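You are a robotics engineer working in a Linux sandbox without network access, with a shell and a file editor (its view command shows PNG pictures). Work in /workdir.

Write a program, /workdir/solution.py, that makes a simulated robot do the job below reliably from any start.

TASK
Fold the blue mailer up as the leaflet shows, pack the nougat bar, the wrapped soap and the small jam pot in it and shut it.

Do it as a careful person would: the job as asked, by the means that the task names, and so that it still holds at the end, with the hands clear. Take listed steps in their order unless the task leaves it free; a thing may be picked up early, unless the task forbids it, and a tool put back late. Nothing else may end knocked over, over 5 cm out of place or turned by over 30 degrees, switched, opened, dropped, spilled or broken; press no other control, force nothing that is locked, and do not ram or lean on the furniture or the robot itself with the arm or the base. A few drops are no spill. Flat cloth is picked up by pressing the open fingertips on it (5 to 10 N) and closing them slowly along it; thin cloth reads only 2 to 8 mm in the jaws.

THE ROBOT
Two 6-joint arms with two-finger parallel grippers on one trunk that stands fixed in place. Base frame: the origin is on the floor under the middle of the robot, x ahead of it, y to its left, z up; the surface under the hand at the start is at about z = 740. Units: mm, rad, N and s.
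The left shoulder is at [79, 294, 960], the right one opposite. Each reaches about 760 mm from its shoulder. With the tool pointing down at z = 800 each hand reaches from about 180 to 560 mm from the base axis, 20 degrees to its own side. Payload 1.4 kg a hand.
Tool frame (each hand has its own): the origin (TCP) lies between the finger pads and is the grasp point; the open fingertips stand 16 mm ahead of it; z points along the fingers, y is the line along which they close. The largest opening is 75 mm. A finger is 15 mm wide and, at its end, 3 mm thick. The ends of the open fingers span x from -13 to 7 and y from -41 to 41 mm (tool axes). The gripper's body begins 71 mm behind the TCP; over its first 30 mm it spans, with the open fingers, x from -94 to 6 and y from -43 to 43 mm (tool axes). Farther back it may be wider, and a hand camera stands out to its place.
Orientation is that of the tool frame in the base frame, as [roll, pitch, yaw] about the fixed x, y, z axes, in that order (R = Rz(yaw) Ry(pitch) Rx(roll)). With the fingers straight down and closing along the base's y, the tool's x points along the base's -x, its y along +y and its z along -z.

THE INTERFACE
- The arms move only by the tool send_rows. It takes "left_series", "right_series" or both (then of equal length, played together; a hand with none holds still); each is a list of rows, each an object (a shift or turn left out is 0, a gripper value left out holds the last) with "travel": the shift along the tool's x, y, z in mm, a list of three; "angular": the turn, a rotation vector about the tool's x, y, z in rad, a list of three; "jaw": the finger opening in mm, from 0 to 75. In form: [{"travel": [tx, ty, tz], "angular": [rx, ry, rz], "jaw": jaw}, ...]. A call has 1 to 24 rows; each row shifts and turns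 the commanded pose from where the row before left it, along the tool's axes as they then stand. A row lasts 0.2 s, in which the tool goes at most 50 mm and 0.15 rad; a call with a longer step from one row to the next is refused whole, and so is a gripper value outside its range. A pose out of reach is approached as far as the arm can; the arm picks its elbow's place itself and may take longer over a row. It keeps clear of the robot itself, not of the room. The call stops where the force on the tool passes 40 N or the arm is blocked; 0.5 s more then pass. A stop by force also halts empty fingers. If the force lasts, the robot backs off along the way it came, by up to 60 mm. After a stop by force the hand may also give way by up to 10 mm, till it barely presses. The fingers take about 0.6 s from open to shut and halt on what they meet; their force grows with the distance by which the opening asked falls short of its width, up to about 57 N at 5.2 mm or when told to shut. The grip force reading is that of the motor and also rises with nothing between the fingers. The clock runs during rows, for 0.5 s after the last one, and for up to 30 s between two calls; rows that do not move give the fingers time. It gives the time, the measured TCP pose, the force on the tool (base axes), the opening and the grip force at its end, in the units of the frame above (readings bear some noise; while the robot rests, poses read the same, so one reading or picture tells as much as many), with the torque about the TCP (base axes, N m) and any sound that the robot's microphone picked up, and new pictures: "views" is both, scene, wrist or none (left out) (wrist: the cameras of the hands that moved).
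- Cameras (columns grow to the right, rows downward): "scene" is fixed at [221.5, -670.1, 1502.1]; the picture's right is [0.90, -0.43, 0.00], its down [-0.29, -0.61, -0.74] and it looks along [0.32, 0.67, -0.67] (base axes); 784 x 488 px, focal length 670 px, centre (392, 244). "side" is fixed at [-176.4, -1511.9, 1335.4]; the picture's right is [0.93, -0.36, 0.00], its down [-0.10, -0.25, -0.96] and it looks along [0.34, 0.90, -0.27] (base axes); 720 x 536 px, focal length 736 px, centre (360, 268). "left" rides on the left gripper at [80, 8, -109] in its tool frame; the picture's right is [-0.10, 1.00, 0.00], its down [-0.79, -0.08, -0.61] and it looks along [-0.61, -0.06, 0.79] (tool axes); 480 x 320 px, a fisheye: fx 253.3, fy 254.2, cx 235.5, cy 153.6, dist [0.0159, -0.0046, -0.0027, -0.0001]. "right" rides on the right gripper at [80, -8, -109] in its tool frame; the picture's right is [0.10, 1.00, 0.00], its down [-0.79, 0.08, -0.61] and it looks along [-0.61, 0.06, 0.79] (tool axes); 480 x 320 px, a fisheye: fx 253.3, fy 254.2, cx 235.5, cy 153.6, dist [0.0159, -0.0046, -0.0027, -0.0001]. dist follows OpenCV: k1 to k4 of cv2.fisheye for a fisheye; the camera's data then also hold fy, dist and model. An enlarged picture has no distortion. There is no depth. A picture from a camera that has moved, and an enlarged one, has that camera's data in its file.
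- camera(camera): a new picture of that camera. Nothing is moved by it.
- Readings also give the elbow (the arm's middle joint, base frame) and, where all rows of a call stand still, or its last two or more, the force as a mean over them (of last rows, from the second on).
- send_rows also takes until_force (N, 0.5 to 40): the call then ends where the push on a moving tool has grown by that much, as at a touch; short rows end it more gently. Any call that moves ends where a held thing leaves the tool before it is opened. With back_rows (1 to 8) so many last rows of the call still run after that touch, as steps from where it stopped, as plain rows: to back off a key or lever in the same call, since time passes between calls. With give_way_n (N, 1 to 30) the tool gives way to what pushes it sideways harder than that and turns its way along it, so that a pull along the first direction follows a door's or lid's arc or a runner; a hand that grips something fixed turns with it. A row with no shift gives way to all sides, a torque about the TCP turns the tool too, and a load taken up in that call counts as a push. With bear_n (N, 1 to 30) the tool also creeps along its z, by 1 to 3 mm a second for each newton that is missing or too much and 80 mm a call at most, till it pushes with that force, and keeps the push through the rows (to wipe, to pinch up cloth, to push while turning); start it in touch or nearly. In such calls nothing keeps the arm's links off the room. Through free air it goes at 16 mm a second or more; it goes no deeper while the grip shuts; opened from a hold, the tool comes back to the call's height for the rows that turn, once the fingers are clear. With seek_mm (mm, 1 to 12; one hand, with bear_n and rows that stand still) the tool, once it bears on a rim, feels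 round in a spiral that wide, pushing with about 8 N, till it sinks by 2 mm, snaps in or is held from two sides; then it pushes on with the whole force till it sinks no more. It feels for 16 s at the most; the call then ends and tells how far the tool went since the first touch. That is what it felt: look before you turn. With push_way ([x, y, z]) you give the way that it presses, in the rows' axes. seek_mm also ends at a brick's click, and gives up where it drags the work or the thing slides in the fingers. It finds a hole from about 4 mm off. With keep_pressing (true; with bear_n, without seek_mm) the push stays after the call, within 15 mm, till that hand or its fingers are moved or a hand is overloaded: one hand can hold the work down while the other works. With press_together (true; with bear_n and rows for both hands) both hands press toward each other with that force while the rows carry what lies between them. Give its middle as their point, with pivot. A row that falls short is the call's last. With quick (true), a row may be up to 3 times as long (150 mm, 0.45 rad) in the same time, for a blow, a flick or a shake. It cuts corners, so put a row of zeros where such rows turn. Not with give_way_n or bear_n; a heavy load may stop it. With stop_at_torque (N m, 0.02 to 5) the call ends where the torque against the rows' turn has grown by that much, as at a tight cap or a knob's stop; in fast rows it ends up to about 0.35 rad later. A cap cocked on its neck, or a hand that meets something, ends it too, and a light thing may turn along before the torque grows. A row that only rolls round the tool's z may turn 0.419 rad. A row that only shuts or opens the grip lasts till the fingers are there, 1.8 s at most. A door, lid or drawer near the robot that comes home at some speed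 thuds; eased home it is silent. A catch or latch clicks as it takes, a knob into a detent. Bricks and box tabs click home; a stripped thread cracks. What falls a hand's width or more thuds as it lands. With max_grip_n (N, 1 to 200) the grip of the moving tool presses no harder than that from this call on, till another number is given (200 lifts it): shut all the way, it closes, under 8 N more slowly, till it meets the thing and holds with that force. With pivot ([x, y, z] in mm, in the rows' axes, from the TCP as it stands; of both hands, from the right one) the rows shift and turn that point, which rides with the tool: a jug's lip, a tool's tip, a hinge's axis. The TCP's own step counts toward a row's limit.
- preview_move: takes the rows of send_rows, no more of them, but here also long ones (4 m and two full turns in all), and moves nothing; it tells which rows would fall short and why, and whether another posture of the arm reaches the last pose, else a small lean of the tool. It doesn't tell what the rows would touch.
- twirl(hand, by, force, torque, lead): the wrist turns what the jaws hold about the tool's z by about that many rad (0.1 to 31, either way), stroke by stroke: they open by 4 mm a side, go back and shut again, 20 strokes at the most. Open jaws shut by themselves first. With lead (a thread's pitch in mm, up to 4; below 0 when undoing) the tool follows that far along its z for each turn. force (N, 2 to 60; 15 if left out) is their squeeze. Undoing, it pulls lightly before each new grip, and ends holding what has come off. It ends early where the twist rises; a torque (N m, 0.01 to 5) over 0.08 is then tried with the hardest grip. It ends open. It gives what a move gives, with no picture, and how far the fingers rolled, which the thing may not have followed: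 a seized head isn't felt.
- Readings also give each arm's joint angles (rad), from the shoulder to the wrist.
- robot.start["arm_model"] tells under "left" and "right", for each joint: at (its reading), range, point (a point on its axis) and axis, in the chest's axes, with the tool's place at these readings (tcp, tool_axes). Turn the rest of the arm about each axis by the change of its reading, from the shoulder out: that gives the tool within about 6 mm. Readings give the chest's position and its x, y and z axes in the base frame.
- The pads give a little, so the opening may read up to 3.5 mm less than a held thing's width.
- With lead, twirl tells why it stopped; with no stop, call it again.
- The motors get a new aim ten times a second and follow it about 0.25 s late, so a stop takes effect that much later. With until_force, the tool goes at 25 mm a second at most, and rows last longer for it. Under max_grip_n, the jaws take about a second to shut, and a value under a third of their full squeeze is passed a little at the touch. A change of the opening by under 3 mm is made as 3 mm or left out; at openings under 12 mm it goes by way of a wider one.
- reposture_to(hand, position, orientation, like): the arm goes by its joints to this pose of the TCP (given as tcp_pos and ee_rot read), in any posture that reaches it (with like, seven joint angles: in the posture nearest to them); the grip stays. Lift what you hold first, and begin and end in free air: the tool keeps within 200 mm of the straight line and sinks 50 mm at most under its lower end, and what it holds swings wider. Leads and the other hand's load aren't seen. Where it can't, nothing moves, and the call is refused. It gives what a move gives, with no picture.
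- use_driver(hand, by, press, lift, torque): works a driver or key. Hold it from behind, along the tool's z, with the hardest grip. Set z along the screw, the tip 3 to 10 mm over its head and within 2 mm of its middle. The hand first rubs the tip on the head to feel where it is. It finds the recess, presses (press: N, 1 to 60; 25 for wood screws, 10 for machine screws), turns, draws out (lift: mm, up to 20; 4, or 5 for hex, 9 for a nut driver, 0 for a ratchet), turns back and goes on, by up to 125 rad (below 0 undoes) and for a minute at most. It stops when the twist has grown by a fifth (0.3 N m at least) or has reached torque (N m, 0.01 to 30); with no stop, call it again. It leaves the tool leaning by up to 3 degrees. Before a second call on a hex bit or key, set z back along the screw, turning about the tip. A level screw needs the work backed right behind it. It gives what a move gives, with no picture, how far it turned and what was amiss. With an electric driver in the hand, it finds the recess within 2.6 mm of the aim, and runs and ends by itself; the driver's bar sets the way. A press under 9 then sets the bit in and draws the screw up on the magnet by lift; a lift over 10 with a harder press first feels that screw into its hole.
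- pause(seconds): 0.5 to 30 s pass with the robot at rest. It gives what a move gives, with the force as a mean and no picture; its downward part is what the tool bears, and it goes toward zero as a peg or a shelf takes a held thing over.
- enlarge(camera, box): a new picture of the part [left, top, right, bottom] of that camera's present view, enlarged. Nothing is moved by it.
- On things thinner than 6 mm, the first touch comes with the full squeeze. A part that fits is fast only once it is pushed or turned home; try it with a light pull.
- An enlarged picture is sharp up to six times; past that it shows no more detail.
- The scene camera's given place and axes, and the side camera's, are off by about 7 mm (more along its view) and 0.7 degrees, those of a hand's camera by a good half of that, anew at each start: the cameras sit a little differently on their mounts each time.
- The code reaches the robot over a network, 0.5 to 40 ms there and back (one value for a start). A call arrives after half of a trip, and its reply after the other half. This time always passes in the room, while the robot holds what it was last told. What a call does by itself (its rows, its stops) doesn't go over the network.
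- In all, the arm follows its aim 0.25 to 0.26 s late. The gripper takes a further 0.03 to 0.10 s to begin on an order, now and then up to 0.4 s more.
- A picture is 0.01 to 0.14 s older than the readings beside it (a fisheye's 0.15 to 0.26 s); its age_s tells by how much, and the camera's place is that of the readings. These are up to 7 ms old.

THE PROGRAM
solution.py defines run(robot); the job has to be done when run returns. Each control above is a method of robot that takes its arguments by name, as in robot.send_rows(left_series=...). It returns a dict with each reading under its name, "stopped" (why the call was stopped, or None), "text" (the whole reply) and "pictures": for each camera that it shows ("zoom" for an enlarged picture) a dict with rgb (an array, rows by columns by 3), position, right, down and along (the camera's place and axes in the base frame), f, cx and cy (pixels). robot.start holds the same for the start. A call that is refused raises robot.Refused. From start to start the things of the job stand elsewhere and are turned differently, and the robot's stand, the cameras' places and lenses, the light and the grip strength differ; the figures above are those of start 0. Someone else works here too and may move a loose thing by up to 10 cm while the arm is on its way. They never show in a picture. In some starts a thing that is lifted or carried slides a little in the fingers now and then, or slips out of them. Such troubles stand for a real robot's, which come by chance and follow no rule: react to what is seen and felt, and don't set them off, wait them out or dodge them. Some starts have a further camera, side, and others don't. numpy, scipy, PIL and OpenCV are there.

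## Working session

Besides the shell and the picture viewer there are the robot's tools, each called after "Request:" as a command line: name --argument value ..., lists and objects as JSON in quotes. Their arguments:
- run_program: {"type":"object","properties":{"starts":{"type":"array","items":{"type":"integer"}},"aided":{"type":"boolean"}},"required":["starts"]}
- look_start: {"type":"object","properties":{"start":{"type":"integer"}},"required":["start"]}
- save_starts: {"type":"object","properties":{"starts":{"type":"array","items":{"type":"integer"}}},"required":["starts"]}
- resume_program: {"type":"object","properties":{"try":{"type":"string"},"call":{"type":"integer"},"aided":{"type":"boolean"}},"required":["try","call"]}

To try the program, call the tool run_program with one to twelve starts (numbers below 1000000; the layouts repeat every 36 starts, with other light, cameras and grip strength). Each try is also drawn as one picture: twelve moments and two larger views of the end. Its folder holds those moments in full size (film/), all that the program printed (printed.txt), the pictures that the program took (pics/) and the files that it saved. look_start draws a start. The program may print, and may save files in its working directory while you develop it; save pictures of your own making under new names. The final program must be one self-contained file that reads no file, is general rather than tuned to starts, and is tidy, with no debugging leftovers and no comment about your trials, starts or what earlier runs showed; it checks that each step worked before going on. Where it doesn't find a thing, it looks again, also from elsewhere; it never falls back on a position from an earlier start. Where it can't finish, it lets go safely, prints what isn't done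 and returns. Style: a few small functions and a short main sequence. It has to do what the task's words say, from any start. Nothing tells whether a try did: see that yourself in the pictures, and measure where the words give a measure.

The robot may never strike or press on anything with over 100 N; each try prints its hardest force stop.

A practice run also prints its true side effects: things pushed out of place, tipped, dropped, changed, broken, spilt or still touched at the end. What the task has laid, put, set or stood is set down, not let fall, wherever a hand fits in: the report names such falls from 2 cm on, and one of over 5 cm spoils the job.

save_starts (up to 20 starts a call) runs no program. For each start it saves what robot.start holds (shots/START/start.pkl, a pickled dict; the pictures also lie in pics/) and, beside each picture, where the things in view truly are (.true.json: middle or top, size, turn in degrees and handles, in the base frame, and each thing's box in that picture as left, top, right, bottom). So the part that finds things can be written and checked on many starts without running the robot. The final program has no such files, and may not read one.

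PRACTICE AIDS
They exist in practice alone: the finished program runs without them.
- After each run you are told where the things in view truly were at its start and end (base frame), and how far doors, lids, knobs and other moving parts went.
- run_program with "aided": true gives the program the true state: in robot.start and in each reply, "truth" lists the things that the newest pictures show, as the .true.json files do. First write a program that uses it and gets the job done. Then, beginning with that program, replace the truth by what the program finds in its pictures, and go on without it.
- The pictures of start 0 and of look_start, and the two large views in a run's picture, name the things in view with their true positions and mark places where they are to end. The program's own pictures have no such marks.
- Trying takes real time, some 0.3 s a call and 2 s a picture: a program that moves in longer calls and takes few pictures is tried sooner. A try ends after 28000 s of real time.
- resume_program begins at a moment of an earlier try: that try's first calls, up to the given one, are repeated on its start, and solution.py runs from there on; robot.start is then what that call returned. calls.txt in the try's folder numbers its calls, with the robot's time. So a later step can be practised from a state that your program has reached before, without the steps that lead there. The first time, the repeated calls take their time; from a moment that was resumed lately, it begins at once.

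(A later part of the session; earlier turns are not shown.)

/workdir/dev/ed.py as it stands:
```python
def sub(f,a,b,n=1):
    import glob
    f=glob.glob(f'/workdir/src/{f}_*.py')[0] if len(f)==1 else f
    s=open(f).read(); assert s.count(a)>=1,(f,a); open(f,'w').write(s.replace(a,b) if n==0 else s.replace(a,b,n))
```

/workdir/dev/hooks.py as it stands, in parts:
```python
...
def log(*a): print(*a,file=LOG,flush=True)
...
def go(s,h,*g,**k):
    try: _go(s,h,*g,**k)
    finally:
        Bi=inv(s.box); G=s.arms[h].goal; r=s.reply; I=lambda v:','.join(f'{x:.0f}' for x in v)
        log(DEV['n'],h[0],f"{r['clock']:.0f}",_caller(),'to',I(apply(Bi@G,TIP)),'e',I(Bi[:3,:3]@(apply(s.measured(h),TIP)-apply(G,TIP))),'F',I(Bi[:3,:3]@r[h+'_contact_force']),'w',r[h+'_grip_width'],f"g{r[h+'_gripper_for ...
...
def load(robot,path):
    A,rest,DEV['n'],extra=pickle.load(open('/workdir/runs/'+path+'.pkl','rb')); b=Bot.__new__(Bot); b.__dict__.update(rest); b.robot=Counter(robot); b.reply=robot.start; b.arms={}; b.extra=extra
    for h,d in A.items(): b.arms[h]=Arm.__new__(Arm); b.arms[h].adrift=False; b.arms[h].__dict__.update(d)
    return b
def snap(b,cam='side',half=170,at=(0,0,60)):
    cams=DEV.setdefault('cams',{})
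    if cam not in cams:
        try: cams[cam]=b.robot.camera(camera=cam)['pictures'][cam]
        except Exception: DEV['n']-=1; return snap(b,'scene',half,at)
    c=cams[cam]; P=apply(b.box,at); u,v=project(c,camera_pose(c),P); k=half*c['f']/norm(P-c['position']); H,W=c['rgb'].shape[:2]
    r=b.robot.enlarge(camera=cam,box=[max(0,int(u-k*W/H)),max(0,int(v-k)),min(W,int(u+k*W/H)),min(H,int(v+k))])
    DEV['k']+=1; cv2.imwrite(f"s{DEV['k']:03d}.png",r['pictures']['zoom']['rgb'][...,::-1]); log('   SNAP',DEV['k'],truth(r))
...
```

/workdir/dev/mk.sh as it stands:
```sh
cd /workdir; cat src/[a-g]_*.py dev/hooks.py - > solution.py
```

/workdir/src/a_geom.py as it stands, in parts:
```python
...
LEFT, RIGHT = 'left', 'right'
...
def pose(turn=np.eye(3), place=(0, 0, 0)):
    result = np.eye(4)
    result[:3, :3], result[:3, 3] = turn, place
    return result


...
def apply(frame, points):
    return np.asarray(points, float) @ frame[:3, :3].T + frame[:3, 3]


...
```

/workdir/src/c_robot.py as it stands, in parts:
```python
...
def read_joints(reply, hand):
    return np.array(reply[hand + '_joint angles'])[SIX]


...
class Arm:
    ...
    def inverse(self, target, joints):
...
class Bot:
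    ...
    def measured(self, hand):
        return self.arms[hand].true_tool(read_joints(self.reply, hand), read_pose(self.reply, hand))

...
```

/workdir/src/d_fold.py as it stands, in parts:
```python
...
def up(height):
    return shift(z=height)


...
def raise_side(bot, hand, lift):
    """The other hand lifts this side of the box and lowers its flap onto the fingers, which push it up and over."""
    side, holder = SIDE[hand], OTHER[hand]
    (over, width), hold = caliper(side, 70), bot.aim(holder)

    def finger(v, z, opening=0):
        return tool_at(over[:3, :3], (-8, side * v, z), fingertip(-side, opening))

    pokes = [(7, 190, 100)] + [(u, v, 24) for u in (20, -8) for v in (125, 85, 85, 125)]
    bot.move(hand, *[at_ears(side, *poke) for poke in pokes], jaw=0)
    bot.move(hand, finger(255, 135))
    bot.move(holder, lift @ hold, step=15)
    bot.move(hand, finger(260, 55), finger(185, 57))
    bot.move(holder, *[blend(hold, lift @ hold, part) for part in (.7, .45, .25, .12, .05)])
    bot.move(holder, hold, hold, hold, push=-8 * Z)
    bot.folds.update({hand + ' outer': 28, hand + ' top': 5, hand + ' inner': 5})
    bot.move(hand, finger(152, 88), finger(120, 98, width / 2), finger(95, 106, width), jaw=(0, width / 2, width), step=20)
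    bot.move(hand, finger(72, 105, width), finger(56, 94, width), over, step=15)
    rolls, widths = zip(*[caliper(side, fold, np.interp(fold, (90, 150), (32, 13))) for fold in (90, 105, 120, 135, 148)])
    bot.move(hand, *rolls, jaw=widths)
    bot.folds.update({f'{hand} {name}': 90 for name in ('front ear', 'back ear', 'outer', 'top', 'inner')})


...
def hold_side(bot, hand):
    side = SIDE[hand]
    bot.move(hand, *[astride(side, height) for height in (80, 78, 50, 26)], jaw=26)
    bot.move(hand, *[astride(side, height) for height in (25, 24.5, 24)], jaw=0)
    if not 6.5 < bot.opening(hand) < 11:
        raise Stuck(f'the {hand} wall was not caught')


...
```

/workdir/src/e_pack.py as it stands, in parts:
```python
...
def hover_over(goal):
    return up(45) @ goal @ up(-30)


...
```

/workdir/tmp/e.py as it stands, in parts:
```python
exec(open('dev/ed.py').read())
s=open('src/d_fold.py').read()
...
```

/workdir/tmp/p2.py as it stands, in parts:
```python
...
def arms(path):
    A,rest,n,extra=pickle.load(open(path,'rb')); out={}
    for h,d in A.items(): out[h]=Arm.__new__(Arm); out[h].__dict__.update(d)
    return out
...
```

```bash
cd /workdir; python3 - <<'E'
exec(open('dev/ed.py').read())
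sub('d',"pokes = [(7, 190, 100)] + [(u, v, 24) for u in (20, -8) for v in (125, 85, 85, 125)]","pokes = [(7, 190, 100)] + [(u, v, z) for u, z in ((20, 36), (-8, 24)) for v in (125, 85, 85, 125)]")
sub('d',"for height in (80, 78, 50, 26)], jaw=26)","for height in (80, 78, 55, 39)], jaw=26)")
sub('d',"for height in (25, 24.5, 24)], jaw=0)","for height in (38, 37.5, 37)], jaw=0)")
E
sed -n '/SAVED pack_goods/,/SAVED shut_m/p' runs/084_start204/log.txt | grep -v "survey_goods\|GOOD.*0\.[0-2]" | cut -c1-190 | awk '{sub(/ soap\[[^ ]*/,""); sub(/ pot\[[^ ]*/,""); print}' | tail -n +40 | head -150
```

```text
280 l 438 pack to -30,175,49 e -0,-2,-1 F -9,-1,1 w 39.2 g14 | bar[713,8,8]y112t0
281 l 439 pack to -30,175,93 e -2,-1,-2 F -4,1,-3 w 39.2 g15 | bar[713,8,8]y112t0
  LOOK 16 l pack n=188/298 d [-0.  1.  5. -2. -4. -1.] box 404,-186,-39.4 l=4.5(0.2) | 409,-186,0] y-39 t0
284 l 443 pack to -8,44,93 e -0,-1,1 F -9,3,-1 w 39.2 g14 | bar[713,8,8]y112t0
285 l 445 pack to 0,44,21 e -1,-1,0 F -11,1,1 w 39.2 g14 | bar[713,8,8]y112t0
286 l 446 pack to 0,44,13 e -1,-0,-1 F 0,-0,1 w 39.2 g15 | bar[713,8,8]y112t0
287 l 448 pack to 0,44,23 e -0,-1,-1 F 2,-1,-3 w 46.2 g0 | bar[713,8,8]y112t0
288 l 450 pack to -30,175,133 e 0,-0,-2 F 6,0,0 w 46.2 g0 | bar[713,8,8]y112t0
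289 l 453 pack_goods to 74,358,67 e -1,1,-1 F -9,-5,0 w 75.0 g0 | bar[713,8,8]y112t0
  GOOD nougat bar 0.68 (array([708.,   8.]), 112) | bar[713,8,8]y112t0
SAVED dragnoug at call 291
292 l 457 take_hold to 96,351,5 e 6,3,23 F -12,5,22 w 74.8 g0 | bar[713,8,8]y112t0
293 l 458 back_off to 96,351,5 e 1,-1,5 F -14,-2,7 w 74.8 g0 | bar[713,8,8]y112t0
294 l 460 back_off to 73,357,69 e -1,-3,-1 F 8,3,-0 w 75.0 g0 | bar[713,8,8]y112t0
  GOOD nougat bar 0.53 (array([714.,  11.]), 113) | bar[713,8,8]y112t0
  GOOD nougat bar 0.47 (array([272., 152.]), 30) | bar[713,8,8]y112t0
  GOOD nougat bar 0.50 (array([710.,  10.]), 113) | bar[713,8,8]y112t0
  GOOD nougat bar 0.67 (array([710.,   7.]), 113) | bar[713,8,8]y112t0
307 l 481 pack_goods to 74,358,67 e 3,-1,-0 F -8,-4,2 w 75.0 g0 | bar[713,8,8]y112t0
  GOOD nougat bar 0.68 (array([708.,   8.]), 112) | bar[713,8,8]y112t0
SAVED dragnoug at call 309
310 l 485 take_hold to 96,351,5 e 4,2,18 F -10,1,15 w 74.8 g0 | bar[713,8,8]y112t0
311 l 486 back_off to 96,351,5 e 0,-0,5 F -12,-1,7 w 75.0 g0 | bar[713,8,8]y112t0
312 l 487 back_off to 73,357,69 e -2,-1,-3 F 9,4,-0 w 75.0 g0 | bar[713,8,8]y112t0
  GOOD nougat bar 0.37 (array([446.,  76.]), 170) | bar[713,8,8]y112t0
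  GOOD nougat bar 0.62 (array([712.,  11.]), 114) | bar[713,8,8]y112t0
319 l 500 pack_goods to 73,361,67 e -1,1,-4 F -10,-5,0 w 75.0 g0 | bar[713,8,8]y112t0
  GOOD nougat bar 0.64 (array([709.,  10.]), 112) | bar[713,8,8]y112t0
SAVED dragnoug at call 321
322 l 504 take_hold to 95,354,5 e 9,5,25 F -9,3,20 w 74.8 g0 | bar[713,8,8]y112t0
323 l 504 back_off to 95,354,5 e 1,1,5 F -12,-3,5 w 75.0 g0 | bar[713,8,8]y112t0
324 l 506 back_off to 72,360,69 e -1,-1,-0 F 11,5,-1 w 75.0 g0 | bar[713,8,8]y112t0
  GOOD nougat bar 0.46 (array([180., 134.]), 58) | bar[713,8,8]y112t0
  GOOD nougat bar 0.36 (array([372., -31.]), 76) | bar[713,8,8]y112t0
  GOOD nougat bar 0.68 (array([710.,   7.]), 113) | bar[713,8,8]y112t0
334 l 523 pack_goods to 74,358,67 e 0,0,1 F -9,-4,0 w 75.0 g0 | bar[713,8,8]y112t0
  GOOD nougat bar 0.67 (array([709.,   9.]), 112) | bar[713,8,8]y112t0
SAVED dragnoug at call 336
337 l 527 take_hold to 96,353,5 e 14,7,41 F -11,9,31 w 74.8 g0 | bar[713,8,8]y112t0
338 l 528 back_off to 96,353,5 e 15,6,37 F -10,7,23 w 74.8 g0 | bar[713,8,8]y112t0
339 l 529 back_off to 73,359,69 e -2,-4,-6 F 13,5,-1 w 75.0 g0 | bar[713,8,8]y112t0
  GOOD nougat bar 0.54 (array([714.,   9.]), 114) | bar[713,8,8]y112t0
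  GOOD nougat bar 0.46 (array([272., 154.]), 30) | bar[713,8,8]y112t0
  GOOD nougat bar 0.49 (array([710.,  11.]), 113) | bar[713,8,8]y112t0
  GOOD nougat bar 0.66 (array([710.,   7.]), 113) | bar[713,8,8]y112t0
352 l 550 pack_goods to 74,358,67 e 1,1,2 F -10,-5,2 w 75.0 g0 | bar[713,8,8]y112t0
  GOOD nougat bar 0.67 (array([708.,   8.]), 112) | bar[713,8,8]y112t0
SAVED dragnoug at call 354
355 l 554 take_hold to 96,351,5 e 16,5,37 F -7,9,26 w 74.8 g0 | bar[713,8,8]y112t0
356 l 555 back_off to 96,351,5 e 11,4,23 F -10,5,17 w 74.8 g0 | bar[713,8,8]y112t0
357 l 556 back_off to 73,357,69 e -3,-3,-5 F 12,5,-1 w 75.0 g0 | bar[713,8,8]y112t0
  GOOD nougat bar 0.37 (array([446.,  79.]), 170) | bar[713,8,8]y112t0
  GOOD nougat bar 0.62 (array([712.,  11.]), 113) | bar[713,8,8]y112t0
364 l 570 pack_goods to 73,362,67 e 2,-0,1 F -11,-5,1 w 75.0 g0 | bar[713,8,8]y112t0
  GOOD nougat bar 0.68 (array([709.,  11.]), 112) | bar[713,8,8]y112t0
SAVED dragnoug at call 366
367 l 574 take_hold to 95,354,5 e 7,4,22 F -10,2,17 w 74.8 g0 | bar[713,8,8]y112t0
368 l 574 back_off to 95,354,5 e 0,0,5 F -13,-4,5 w 75.0 g0 | bar[713,8,8]y112t0
369 l 576 back_off to 72,360,69 e -3,-0,-2 F 13,5,-2 w 75.0 g0 | bar[713,8,8]y112t0
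  GOOD nougat bar 0.46 (array([182., 134.]), 57) | bar[713,8,8]y112t0
  GOOD nougat bar 0.36 (array([374., -32.]), 76) | bar[713,8,8]y112t0
  GOOD nougat bar 0.69 (array([711.,   8.]), 113) | bar[713,8,8]y112t0
379 l 592 pack_goods to 74,359,67 e -1,-0,-0 F -10,-4,1 w 75.0 g0 | bar[713,8,8]y112t0
  GOOD nougat bar 0.66 (array([709.,  10.]), 112) | bar[713,8,8]y112t0
SAVED dragnoug at call 381
382 l 596 take_hold to 96,353,5 e 3,2,15 F -9,1,14 w 75.0 g0 | bar[713,8,8]y112t0
383 l 597 back_off to 96,353,5 e 1,1,6 F 4,3,3 w 75.0 g0 | bar[713,8,8]y112t0
384 l 599 back_off to 73,359,69 e -2,0,-3 F 10,4,-1 w 75.0 g0 | bar[713,8,8]y112t0
  GOOD nougat bar 0.53 (array([713.,  11.]), 113) | bar[713,8,8]y112t0
  GOOD nougat bar 0.47 (array([270., 149.]), 30) | bar[713,8,8]y112t0
  GOOD nougat bar 0.52 (array([710.,   9.]), 112) | bar[713,8,8]y112t0
  GOOD nougat bar 0.67 (array([710.,   7.]), 113) | bar[713,8,8]y112t0
397 l 620 pack_goods to 74,358,67 e -4,-2,0 F -12,-4,2 w 75.0 g0 | bar[713,8,8]y112t0
  GOOD nougat bar 0.66 (array([708.,   7.]), 112) | bar[713,8,8]y112t0
SAVED dragnoug at call 399
400 l 624 take_hold to 97,350,5 e 11,5,31 F -8,5,20 w 74.8 g0 | bar[713,8,8]y112t0
401 l 624 back_off to 97,350,5 e 1,1,6 F -10,-2,4 w 75.0 g0 | bar[713,8,8]y112t0
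402 l 626 back_off to 74,356,69 e -2,-1,-2 F 9,4,0 w 75.0 g0 | bar[713,8,8]y112t0
  GOOD nougat bar 0.37 (array([450.,  73.]), 170) | bar[713,8,8]y112t0
  GOOD nougat bar 0.62 (array([713.,  10.]), 113) | bar[713,8,8]y112t0
409 l 639 pack_goods to 75,362,67 e 0,-0,2 F -9,-4,2 w 75.0 g0 | bar[713,8,8]y112t0
  GOOD nougat bar 0.69 (array([709.,  10.]), 112) | bar[713,8,8]y112t0
SAVED dragnoug at call 411
412 l 643 take_hold to 96,353,5 e 3,2,16 F -11,2,15 w 74.8 g0 | bar[713,8,8]y112t0
413 l 644 back_off to 96,353,5 e -1,-1,5 F -13,-3,5 w 75.0 g0 | bar[713,8,8]y112t0
414 l 645 back_off to 73,359,69 e -3,0,-2 F 6,2,-0 w 75.0 g0 | bar[713,8,8]y112t0
  GOOD nougat bar 0.45 (array([180., 134.]), 58) | bar[713,8,8]y112t0
  GOOD nougat bar 0.36 (array([370., -29.]), 76) | bar[713,8,8]y112t0
  GOOD nougat bar 0.70 (array([710.,   8.]), 113) | bar[713,8,8]y112t0
424 l 662 pack_goods to 74,358,67 e -1,-1,-2 F -11,-5,2 w 75.0 g0 | bar[713,8,8]y112t0
  GOOD nougat bar 0.65 (array([709.,  10.]), 112) | bar[713,8,8]y112t0
SAVED dragnoug at call 426
427 l 666 take_hold to 96,353,5 e 8,4,23 F -10,3,18 w 74.8 g0 | bar[713,8,8]y112t0
428 l 667 back_off to 96,353,5 e -1,0,4 F -9,-0,7 w 74.8 g0 | bar[713,8,8]y112t0
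429 l 668 back_off to 73,359,69 e 1,-2,-1 F 8,3,-2 w 75.0 g0 | bar[713,8,8]y112t0
  GOOD nougat bar 0.54 (array([712.,   9.]), 114) | bar[713,8,8]y112t0
  GOOD nougat bar 0.50 (array([270., 150.]), 30) | bar[713,8,8]y112t0
  GOOD nougat bar 0.49 (array([712.,  10.]), 112) | bar[713,8,8]y112t0
  GOOD nougat bar 0.67 (array([709.,   6.]), 113) | bar[713,8,8]y112t0
442 l 689 pack_goods to 74,356,67 e -1,1,1 F -10,-5,2 w 75.0 g0 | bar[713,8,8]y112t0
  GOOD nougat bar 0.67 (array([707.,   9.]), 112) | bar[713,8,8]y112t0
SAVED dragnoug at call 444
445 l 693 take_hold to 96,350,5 e 4,2,15 F -12,1,13 w 74.8 g0 | bar[713,8,8]y112t0
446 l 694 back_off to 96,350,5 e 1,0,5 F -13,-2,6 w 75.0 g0 | bar[713,8,8]y112t0
447 l 696 back_off to 73,356,69 e -1,-1,-2 F 9,4,-0 w 75.0 g0 | bar[713,8,8]y112t0
  GOOD nougat bar 0.37 (array([444.,  76.]), 142) | bar[713,8,8]y112t0
  GOOD nougat bar 0.62 (array([711.,  11.]), 113) | bar[713,8,8]y112t0
454 l 708 pack_goods to 73,361,69 e 1,-1,-2 F -11,-5,0 w 75.0 g0 | bar[713,8,8]y112t0
  GOOD nougat bar 0.72 (array([710.,   9.]), 112) | bar[713,8,8]y112t0
SAVED dragnoug at call 456
457 l 712 take_hold to 97,353,5 e 1,-0,8 F -8,-1,4 w 75.0 g0 | bar[713,8,8]y112t0
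458 l 718 take_hold to 97,353,6 e 3,-0,2 F 9,4,1 w 31.0 g5 | bar[711,6,9]y114t4
459 l 723 drag to -168,175,6 e 5,-1,3 F 4,1,-2 w 29.6 g3 | bar[416,28,12]y131t16
460 l 724 back_off to -168,175,6 e 6,8,7 F -3,4,6 w 74.8 g0 | bar[417,28,8]y131t0
461 l 725 back_off to -191,174,70 e 1,-2,0 F 3,-0,-4 w 75.0 g0 | bar[417,28,8]y131t0
  GOOD nougat bar 0.45 (array([179., 132.]), 58) | bar[417,28,8]y131t0
  GOOD nougat bar 0.79 (array([412.,  29.]), 132) | bar[417,28,8]y131t0
468 l 735 pack_goods to -152,174,74 e 2,-4,-3 F 3,0,-1 w 75.0 g0 | bar[417,28,8]y131t0
  GOOD nougat bar 0.76 (array([412.,  28.]), 132) | bar[417,28,8]y131t0
SAVED packnoug at call 470
471 l 738 take_hold to -135,171,4 e -1,-3,-1 F -4,1,3 w 52.0 g0 | bar[417,28,8]y131t0
472 l 742 take_hold to -135,171,5 e 1,-3,-1 F -1,0,-1 w 29.4 g7 | bar[416,27,9]y132t0
473 l 743 pack to -140,172,40 e 1,-1,-2 F -0,-0,-3 w 29.4 g6 | bar[412,31,43]y132t0
474 l 745 pack to -30,175,45 e 2,-2,1 F -7,-1,-1 w 29.4 g6 | bar[501,-36,52]y141t0
475 l 746 pack to -30,175,89 e 1,-1,-1 F 3,-0,-2 w 29.4 g7 | bar[499,-35,92]y141t1
  LOOK 17 l pack n=183/291 d [-0.  0.  0.  0. -0. -0.] box 404,-186,-39.3 l=4.9(0.2) | 409,-186,0] y-39 t0
478 l 750 pack to -8,0,89 e 3,-3,-1 F -10,4,-1 w 29.4 g7 | bar[403,-188,94]y141t0
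479 l 752 pack to -0,0,17 e 9,-4,13 F -8,1,10 w 29.2 g7 | bar[414,-199,38]y141t2
480 l 753 pack to -0,0,9 e 10,-4,19 F -7,3,21 w 29.4 g6 | bar[416,-200,38]y141t2
481 l 755 pack to -0,0,19 e 9,-0,2 F 10,-4,-1 w 36.2 g0 | bar[415,-200,11]y141t0
482 l 758 pack to -30,175,129 e 0,0,-3 F -7,0,-1 w 36.4 g0 | bar[415,-200,11]y141t0
SAVED shut_mailer at call 482
```

```bash
cd /workdir; for d in runs/07[68]_* runs/08[014]_*; do grep -A2 "SAVED drag" $d/log.txt | grep -v "^--\|SAVED" | head -2 | cut -c1-130 | sed "s|^|${d##*/} |"; done | awk '{ $4=""; print}' | cut -c1-140
```

```text
076_start101 292 l  drag to 84,326,6 e -3,1,0 F -12,-3,3 w 75.1 g0 | bar[700,3,8]y-179t0 soap[432,-152,13]y-41t0 pot[364,-212,18]y132t0
076_start101 293 l  drag to 84,326,7 e -2,0,-1 F -2,-1,-1 w 29.3 g8 | bar[700,6,10]y-179t5 soap[432,-152,13]y-41t0 pot[364,-212,18]y132t0
076_start107 306 l  drag to 29,497,6 e -1,1,5 F -9,-5,3 w 74.5 g0 | bar[761,147,8]y-63t0 soap[425,-150,13]y140t0 pot[362,-215,18]y-20t0
076_start107 307 l  drag to 29,497,7 e 2,3,5 F 6,5,1 w 31.0 g6 | bar[768,146,9]y-53t3 soap[425,-150,13]y140t0 pot[362,-215,18]y-20t0
076_start78 278 l  drag to 14,386,5 e -1,-1,1 F -3,-1,1 w 75.0 g0 | bar[647,109,8]y25t0 soap[414,-156,13]y141t0 pot[349,-219,18]y-69t0
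076_start78 279 l  drag to 14,386,6 e -0,-0,-1 F -5,-2,-1 w 29.0 g10 | bar[647,108,9]y25t0 soap[414,-156,13]y141t0 pot[349,-219,18]y-69t0
076_start80 288 l  drag to 60,360,7 e 1,1,2 F -10,-4,1 w 75.1 g0 | bar[408,-184,11]y140t0 soap[684,50,10]y136t0 pot[376,-220,18]y-170t0
076_start80 289 l  drag to 60,360,8 e -1,0,0 F -5,-2,0 w 39.7 g16 | bar[408,-184,11]y140t0 soap[683,50,11]y136t0 pot[376,-220,18]y-170t0
076_start82 277 l  drag to 143,335,7 e 0,-2,6 F -9,-1,4 w 74.6 g0 | bar[710,-120,8]y98t0 soap[415,-145,13]y142t0 pot[357,-215,18]y-23t0
076_start82 278 l  drag to 143,335,8 e -1,-2,-0 F 3,0,0 w 0.0 g3 | bar[710,-120,8]y98t0 soap[415,-145,13]y142t0 pot[357,-215,18]y-23t0
076_start83 325 l  drag to 42,375,6 e 1,0,1 F -13,-4,2 w 74.7 g0 | bar[403,-188,11]y-40t0 soap[675,66,10]y96t0 pot[369,-221,18]y171t0
076_start83 326 l  drag to 42,375,7 e -0,-1,0 F -8,-1,-0 w 58.9 g12 | bar[403,-188,11]y-40t0 soap[676,64,13]y95t0 pot[369,-221,18]y171t0
076_start84 281 l  drag to -0,485,6 e 1,2,2 F -8,-4,1 w 75.1 g0 | bar[709,197,8]y-157t0 soap[425,-152,13]y141t0 pot[361,-218,18]y85t0
076_start84 282 l  drag to -0,485,7 e 1,1,0 F -0,-0,0 w 29.2 g6 | bar[709,197,11]y-157t0 soap[425,-152,13]y141t0 pot[361,-218,18]y85t0
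076_start89 274 l  drag to 131,313,8 e 1,-1,2 F -11,-2,3 w 75.1 g0 | bar[391,-191,11]y142t0 soap[680,-16,10]y54t0 pot[359,-226,18]y142t0
076_start89 275 l  drag to 131,313,9 e 0,-1,0 F -3,-1,0 w 57.6 g17 | bar[391,-191,11]y142t0 soap[679,-17,11]y53t0 pot[359,-226,18]y142t0
076_start95 274 l  drag to -54,422,5 e -0,2,-0 F -8,-3,1 w 75.0 g0 | bar[413,-188,11]y-38t0 soap[621,179,10]y69t0 pot[376,-223,18]y0t0
076_start95 275 l  drag to -54,422,6 e -0,1,-1 F -9,-5,1 w 57.4 g16 | bar[413,-188,11]y-38t0 soap[621,180,10]y68t0 pot[376,-223,18]y0t0
076_start98 290 l  drag to 9,410,6 e -1,-1,1 F -6,-2,2 w 75.0 g0 | bar[685,118,8]y179t0 soap[419,-149,13]y-40t0 pot[355,-212,18]y-83t0
076_start98 291 l  drag to 9,410,7 e 1,-0,0 F -3,-1,0 w 29.0 g6 | bar[686,118,9]y180t0 soap[419,-149,13]y-40t0 pot[355,-212,18]y-83t0
081_start150 276 l  drag to 15,382,5 e -0,1,-1 F -8,-2,-0 w 74.6 g0 | bar[647,109,8]y25t0 soap[413,-152,13]y141t0 pot[350,-217,18]y-68t0
081_start150 277 l  drag to 15,382,6 e -0,1,-1 F -4,-0,0 w 29.3 g7 | bar[648,108,11]y25t1 soap[413,-152,13]y141t0 pot[350,-217,18]y-68t0
081_start152 254 l  drag to 59,359,5 e 1,0,2 F -7,-3,1 w 75.0 g0 | bar[404,-187,11]y142t0 soap[684,50,10]y136t0 pot[375,-221,18]y-170t0
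081_start152 255 l  drag to 59,359,6 e -0,1,1 F -7,-3,1 w 39.6 g16 | bar[404,-187,11]y142t0 soap[684,49,12]y137t0 pot[375,-221,18]y-170t0
081_start153 TEXT 274  hand out of reach, approached as far as the arm can: row 3 (row 3: the arm would meet the robot's body; short by
081_start153 TEXT 275  hand out of reach, approached as far as the arm can: row 1 (row 1: the arm would meet the robot's body; short by
081_start154 287 l  drag to 132,338,7 e 0,1,6 F -10,-3,7 w 74.4 g0 | bar[711,-30,8]y100t0 soap[420,-153,13]y141t0 pot[360,-218,18]y-25t0
081_start154 288 l  drag to 132,338,8 e 2,1,4 F -3,-1,0 w 31.2 g5 | bar[720,-33,9]y115t3 soap[420,-153,13]y141t0 pot[360,-218,18]y-25t0
081_start155 274 l  drag to 43,373,6 e 1,0,1 F -9,-2,2 w 74.9 g0 | bar[408,-191,11]y-40t0 soap[675,66,10]y96t0 pot[375,-222,18]y173t0
081_start155 275 l  drag to 43,373,7 e -0,0,-0 F -4,-1,0 w 58.5 g9 | bar[408,-191,11]y-40t0 soap[674,65,10]y95t0 pot[375,-222,18]y173t0
081_start156 292 l  drag to 2,489,4 e 0,-0,1 F -9,-4,1 w 75.0 g0 | bar[642,228,8]y-156t0 soap[422,-159,13]y142t0 pot[361,-222,18]y86t0
081_start156 293 l  drag to 2,489,5 e 1,-1,1 F -5,-2,1 w 0.0 g40 | bar[642,228,8]y-156t0 soap[422,-159,13]y142t0 pot[361,-222,18]y86t0
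081_start179 256 l  drag to 42,493,4 e -2,3,7 F 3,2,3 w 74.5 g0 | bar[761,147,8]y-63t0 soap[425,-152,13]y140t0 pot[362,-215,18]y-19t0
081_start179 257 l  drag to 42,493,6 e -1,4,4 F -7,-4,2 w 31.5 g7 | bar[767,147,9]y-53t4 soap[425,-152,13]y140t0 pot[362,-215,18]y-19t0
084_start182 275 l  take_hold to -347,191,9 e 1,-0,2 F -0,0,1 w 74.9 g0 | bar[386,-186,11]y-40t0 soap[415,-152,13]y138t0 pot[238,189,15]y41t
084_start182 276 l  take_hold to -347,191,10 e 1,-0,1 F 2,0,1 w 43.9 g9 | bar[386,-186,11]y-40t0 soap[415,-152,13]y138t0 pot[238,188,15]y40t
084_start189 285 l  take_hold to -388,193,6 e 1,0,-1 F -2,-2,2 w 74.9 g0 | bar[398,-187,11]y-39t0 soap[219,210,10]y26t0 pot[362,-221,18]y-68
084_start189 286 l  take_hold to -388,193,7 e 1,0,-2 F -1,-1,0 w 39.5 g16 | bar[398,-187,11]y-39t0 soap[220,209,10]y26t0 pot[362,-221,18]y-6
084_start203 276 l  take_hold to -66,415,5 e -1,-1,-0 F 0,0,1 w 75.0 g0 | bar[415,-184,11]y-39t0 soap[621,179,10]y69t0 pot[377,-217,18]y0t0
084_start203 277 l  take_hold to -66,415,6 e 0,0,-2 F -2,-1,0 w 57.5 g16 | bar[415,-184,11]y-39t0 soap[622,178,10]y69t0 pot[377,-217,18]y0t0
084_start204 266 l  take_hold to -59,248,5 e -0,-0,1 F 2,1,2 w 75.0 g0 | bar[713,8,8]y112t0 soap[529,47,10]y37t0 pot[377,-216,18]y99t0
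084_start204 267 l  take_hold to -59,248,6 e 1,-0,-0 F -3,-1,0 w 57.6 g14 | bar[713,8,8]y112t0 soap[528,47,10]y37t0 pot[377,-216,18]y99t0
084_start208 274 l  take_hold to 96,363,7 e 1,1,1 F 9,4,-3 w 75.0 g0 | bar[398,-193,11]y-39t0 soap[701,28,10]y-56t0 pot[359,-222,18]y177t0
084_start208 275 l  take_hold to 96,363,8 e -0,0,-1 F 5,3,-1 w 39.9 g12 | bar[398,-193,11]y-39t0 soap[699,27,10]y-55t0 pot[359,-222,18]y177t
084_start214 274 l  take_hold to -182,110,5 e -0,0,0 F -3,0,2 w 75.1 g0 | bar[335,14,8]y176t0 soap[580,0,10]y98t0 pot[356,-220,18]y-59t0
084_start214 275 l  take_hold to -182,110,6 e 2,-0,-0 F 3,-1,0 w 28.9 g5 | bar[336,13,10]y176t0 soap[580,0,10]y98t0 pot[356,-220,18]y-59t0
```

```bash
cd /workdir; sh dev/mk.sh <<'E'
def run(robot):
    bot=load(robot,'084_start204/dragnoug'); DEV['packing']=1
    g,s,e=bot.extra['args']; a=bot.arms[LEFT]
    def st(t):
        M=bot.measured(LEFT); log(t,np.round(read_joints(bot.reply,LEFT),3).tolist(),'cmd',np.round(a.inverse(a.sent,read_joints(bot.reply,LEFT))[0],3).tolist(),'cam',(M@a.mount)[:3,3],'tq',bot.reply['left_wrist_torque'])
    st('hover')
    bot.go(LEFT,up(23)@s@up(-12),jaw=75,step=12); st('23')
    for h in 16,12,9,6,3,0:
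        bot.go(LEFT,up(h)@s); st(h)
    bot.box=pose(place=apply(s,(0,0,-40))); snap(bot,'scene',130,(0,0,0)); snap(bot,'side',130,(0,0,0))
    bot.go(LEFT,hover_over(s)); 
    bot.go(LEFT,up(23)@s@up(-12),s,jaw=75,step=12); st('fast')
    bot.go(LEFT,hover_over(s)); 
    bot.go(LEFT,up(23)@s@up(-12),up(6)@s,jaw=75,step=12); st('fast6')
    bot.go(LEFT,hover_over(s)); 
    bot.go(LEFT,up(23)@s@up(-12),jaw=75,step=12); bot.go(LEFT,up(6)@s,step=5); st('slow6')
E
grep -n "dragnoug" runs/084_start204/log.txt | tail -1
```

```text
390:SAVED dragnoug at call 456
```

Request:
resume_program --try "084_start204" --call 456 --aided true

```text
start 204: the program ran to its end; ended at 726 s after 18 calls; force stops 0; side effects: none; picture: runs/085_start204/film.png
truly, at the start (base frame, mm): blue mailer middle [468.0, -321.0, 741.0], turned -71.0 degrees; nougat bar middle [713.0, 8.0, 748.0], turned 112.0 degrees; blue mailer inside top [472.0, -320.0, 743.0], turned -71.0 degrees; wrapped soap middle [512.0, 6.0, 750.0], turned 34.0 degrees; small jam pot middle [486.0, 124.0, 755.0], turned 117.0 degrees; blue mailer left front ear middle [350.0, -240.0, 741.0], turned to -0.0 degrees (shut 90.0, open 0.0); blue mailer front wall middle [386.0, -349.0, 741.0], turned to 0.0 degrees (shut 90.0, open 0.0); blue mailer left outer wall middle [428.0, -204.0, 741.0], turned to -0.0 degrees (shut 90.0, open 0.0); blue mailer left wall top middle [417.0, -172.0, 741.0], turned to 0.0 degrees (shut 90.0, open 0.0); blue mailer left inner wall middle [407.0, -140.0, 741.0], turned to 0.0 degrees (shut 90.0, open 0.0); blue mailer right front ear middle [423.0, -458.0, 741.0], turned to -0.0 degrees (shut 90.0, open 0.0); blue mailer left back ear middle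 [512.0, -185.0, 741.0], turned to 0.0 degrees (shut 90.0, open 0.0); blue mailer back wall middle [551.0, -293.0, 741.0], turned to -0.0 degrees (shut 90.0, open 0.0); blue mailer right outer wall middle [508.0, -439.0, 741.0], turned to -0.0 degrees (shut 90.0, open 0.0); blue mailer right wall top middle [518.0, -471.0, 741.0], turned to 0.0 degrees (shut 90.0, open 0.0); blue mailer right back ear middle [586.0, -403.0, 741.0], turned to 0.0 degrees (shut 90.0, open 0.0)
truly, at the end (base frame, mm): blue mailer middle [409.0, -186.0, 741.0], turned -129.0 degrees; nougat bar middle [713.0, 8.0, 748.0], turned 112.0 degrees; blue mailer inside top [412.0, -189.0, 743.0], turned -129.0 degrees; wrapped soap middle [437.0, -155.0, 753.0], turned 140.0 degrees; small jam pot middle [377.0, -216.0, 758.0], turned 99.0 degrees; blue mailer right lid wing middle [389.0, -304.0, 858.0], turned to 0.0 degrees (shut 90.0, open 0.0); blue mailer right wall top middle [352.0, -257.0, 803.0], turned to 80.9 degrees (shut 90.0, open 0.0); blue mailer tuck flap middle [455.0, -223.0, 939.0], turned to 0.9 degrees (shut 90.0, open 0.0); blue mailer right outer wall middle [350.0, -259.0, 772.0], turned to 89.6 degrees (shut 90.0, open 0.0); blue mailer right inner wall middle [355.0, -254.0, 774.0], turned to 98.3 degrees (shut 90.0, open 0.0); blue mailer right front ear middle [328.0, -237.0, 771.0], turned to 89.5 degrees (shut 90.0, open 0.0); blue mailer lid middle [454.0, -223.0, 857.0], turned to 0.2 degrees (shut 90.0, open 0.0); blue mailer left lid wing middle [520.0, -141.0, 858.0], turned to 0.1 degrees (shut 90.0, open 0.0); blue mailer left back ear middle [490.0, -136.0, 771.0], turned to 89.5 degrees (shut 90.0, open 0.0); blue mailer left outer wall middle [468.0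, -113.0, 772.0], turned to 89.6 degrees (shut 90.0, open 0.0); blue mailer left wall top middle [466.0, -116.0, 803.0], turned to 80.0 degrees (shut 90.0, open 0.0)
truly, parts that move: blue mailer left front ear turns from 90 (shut) to 0 (open) degrees: -0 at the start, -2.4 to 168.1 on the way, 89.5 at the end; blue mailer front wall turns from 90 (shut) to 0 (open) degrees: 0 at the start, 0 to 137.8 on the way, 89.1 at the end; blue mailer left outer wall turns from 90 (shut) to 0 (open) degrees: -0 at the start, -5.7 to 90.5 on the way, 89.6 at the end; blue mailer left wall top turns from 90 (shut) to 0 (open) degrees: 0 at the start, -1.4 to 80.8 on the way, 80 at the end; blue mailer left inner wall turns from 90 (shut) to 0 (open) degrees: 0 at the start, -0.9 to 124.5 on the way, 99.2 at the end; blue mailer right front ear turns from 90 (shut) to 0 (open) degrees: -0 at the start, -2.4 to 172 on the way, 89.5 at the end; blue mailer left back ear turns from 90 (shut) to 0 (open) degrees: 0 at the start, -0.3 to 172 on the way, 89.5 at the end; blue mailer back wall turns from 90 (shut) to 0 (open) degrees: -0 at the start, -1.2 to 92.4 on the way, 89.1 at the end
```

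```bash
cd /workdir; cut -c1-230 runs/085_start204/log.txt | sed 's/|.*//'; ls runs/085_start204
```

```text
hover [0.3, 1.192, 0.791, 0.29, 1.079, -0.749] cmd [0.297, 1.195, 0.783, 0.301, 1.065, -0.763] cam [631.7 180.7 832.4] tq [0.0, -0.05, 0.02]
457 l 710 run to 88,356,35 e 1,-1,1 F 10,4,-2 w 75.0 g0 
23 [0.318, 1.326, 0.653, 0.284, 1.08, -0.745] cmd [0.315, 1.334, 0.639, 0.3, 1.075, -0.758] cam [640.6 168.3 799.9] tq [0.03, 0.11, 0.02]
458 l 711 run to 97,353,21 e 4,-0,7 F -10,-3,5 w 75.0 g0 
16 [0.326, 1.414, 0.522, 0.305, 1.086, -0.74] cmd [0.324, 1.45, 0.46, 0.36, 1.082, -0.751] cam [648.6 160.  789.2] tq [0.01, 0.05, -0.05]
459 l 712 run to 97,353,17 e 0,-2,1 F -7,-3,1 w 75.0 g0 
12 [0.326, 1.428, 0.52, 0.314, 1.086, -0.74] cmd [0.324, 1.458, 0.46, 0.352, 1.082, -0.751] cam [645.1 160.7 781.2] tq [-0.02, -0.03, -0.03]
460 l 713 run to 97,353,14 e 1,-2,2 F -9,-3,0 w 75.0 g0 
9 [0.326, 1.442, 0.503, 0.318, 1.086, -0.74] cmd [0.324, 1.464, 0.459, 0.346, 1.082, -0.751] cam [645.8 160.7 778.6] tq [-0.09, -0.01, -0.01]
461 l 714 run to 97,353,11 e 1,-1,1 F -7,-2,2 w 75.0 g0 
6 [0.326, 1.452, 0.496, 0.314, 1.086, -0.74] cmd [0.325, 1.471, 0.458, 0.341, 1.082, -0.751] cam [645.8 160.7 775.6] tq [-0.05, -0.03, -0.03]
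462 l 714 run to 97,353,8 e -0,-2,3 F -7,-2,4 w 75.0 g0 
3 [0.326, 1.447, 0.511, 0.304, 1.079, -0.74] cmd [0.325, 1.477, 0.456, 0.336, 1.082, -0.751] cam [645.5 161.2 773.4] tq [-0.02, 0.0, -0.08]
463 l 715 run to 97,353,5 e 2,-1,5 F -11,-3,6 w 75.0 g0 
0 [0.325, 1.461, 0.492, 0.305, 1.075, -0.738] cmd [0.325, 1.484, 0.454, 0.331, 1.082, -0.751] cam [647.2 160.8 771.9] tq [-0.01, 0.1, -0.07]
   SNAP 1 rwt=81 riw=98 [409,-186,0] y-39 t0
   SNAP 2 rwt=81 riw=98 [409,-186,0] y-39 t0
468 l 716 run to 12,-17,30 e -7,4,-13 F 12,-3,-1 w 75.0 g0 
469 l 718 run to 26,-36,-34 e 6,-1,20 F -7,7,16 w 74.8 g0 
fast [0.318, 1.433, 0.508, 0.281, 1.063, -0.73] cmd [0.325, 1.484, 0.455, 0.331, 1.082, -0.751] cam [652.1 161.5 782.8] tq [-0.01, 0.84, -0.37]
470 l 719 run to 12,-17,30 e -8,-0,-11 F 12,-4,-2 w 75.0 g0 
471 l 721 run to 26,-36,-28 e 14,-4,36 F -4,11,25 w 74.8 g0 
fast6 [0.316, 1.443, 0.426, 0.319, 1.058, -0.723] cmd [0.325, 1.471, 0.458, 0.341, 1.082, -0.751] cam [659.7 158.8 800.6] tq [-0.04, 1.4, -0.51]
472 l 722 run to 12,-17,30 e -2,-3,-7 F 12,-5,-2 w 75.0 g0 
473 l 724 run to 20,-29,-4 e 2,-1,0 F -10,4,2 w 75.0 g0 
474 l 726 run to 26,-36,-28 e 12,-4,22 F -6,5,12 w 74.8 g0 
slow6 [0.321, 1.459, 0.436, 0.312, 1.072, -0.737] cmd [0.325, 1.47, 0.459, 0.34, 1.082, -0.751] cam [657.3 159.3 789.6] tq [-0.03, 0.52, -0.21]
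calls.txt
film
film.png
log.txt
pics
printed.txt
s001.png
s002.png
solution.py
```

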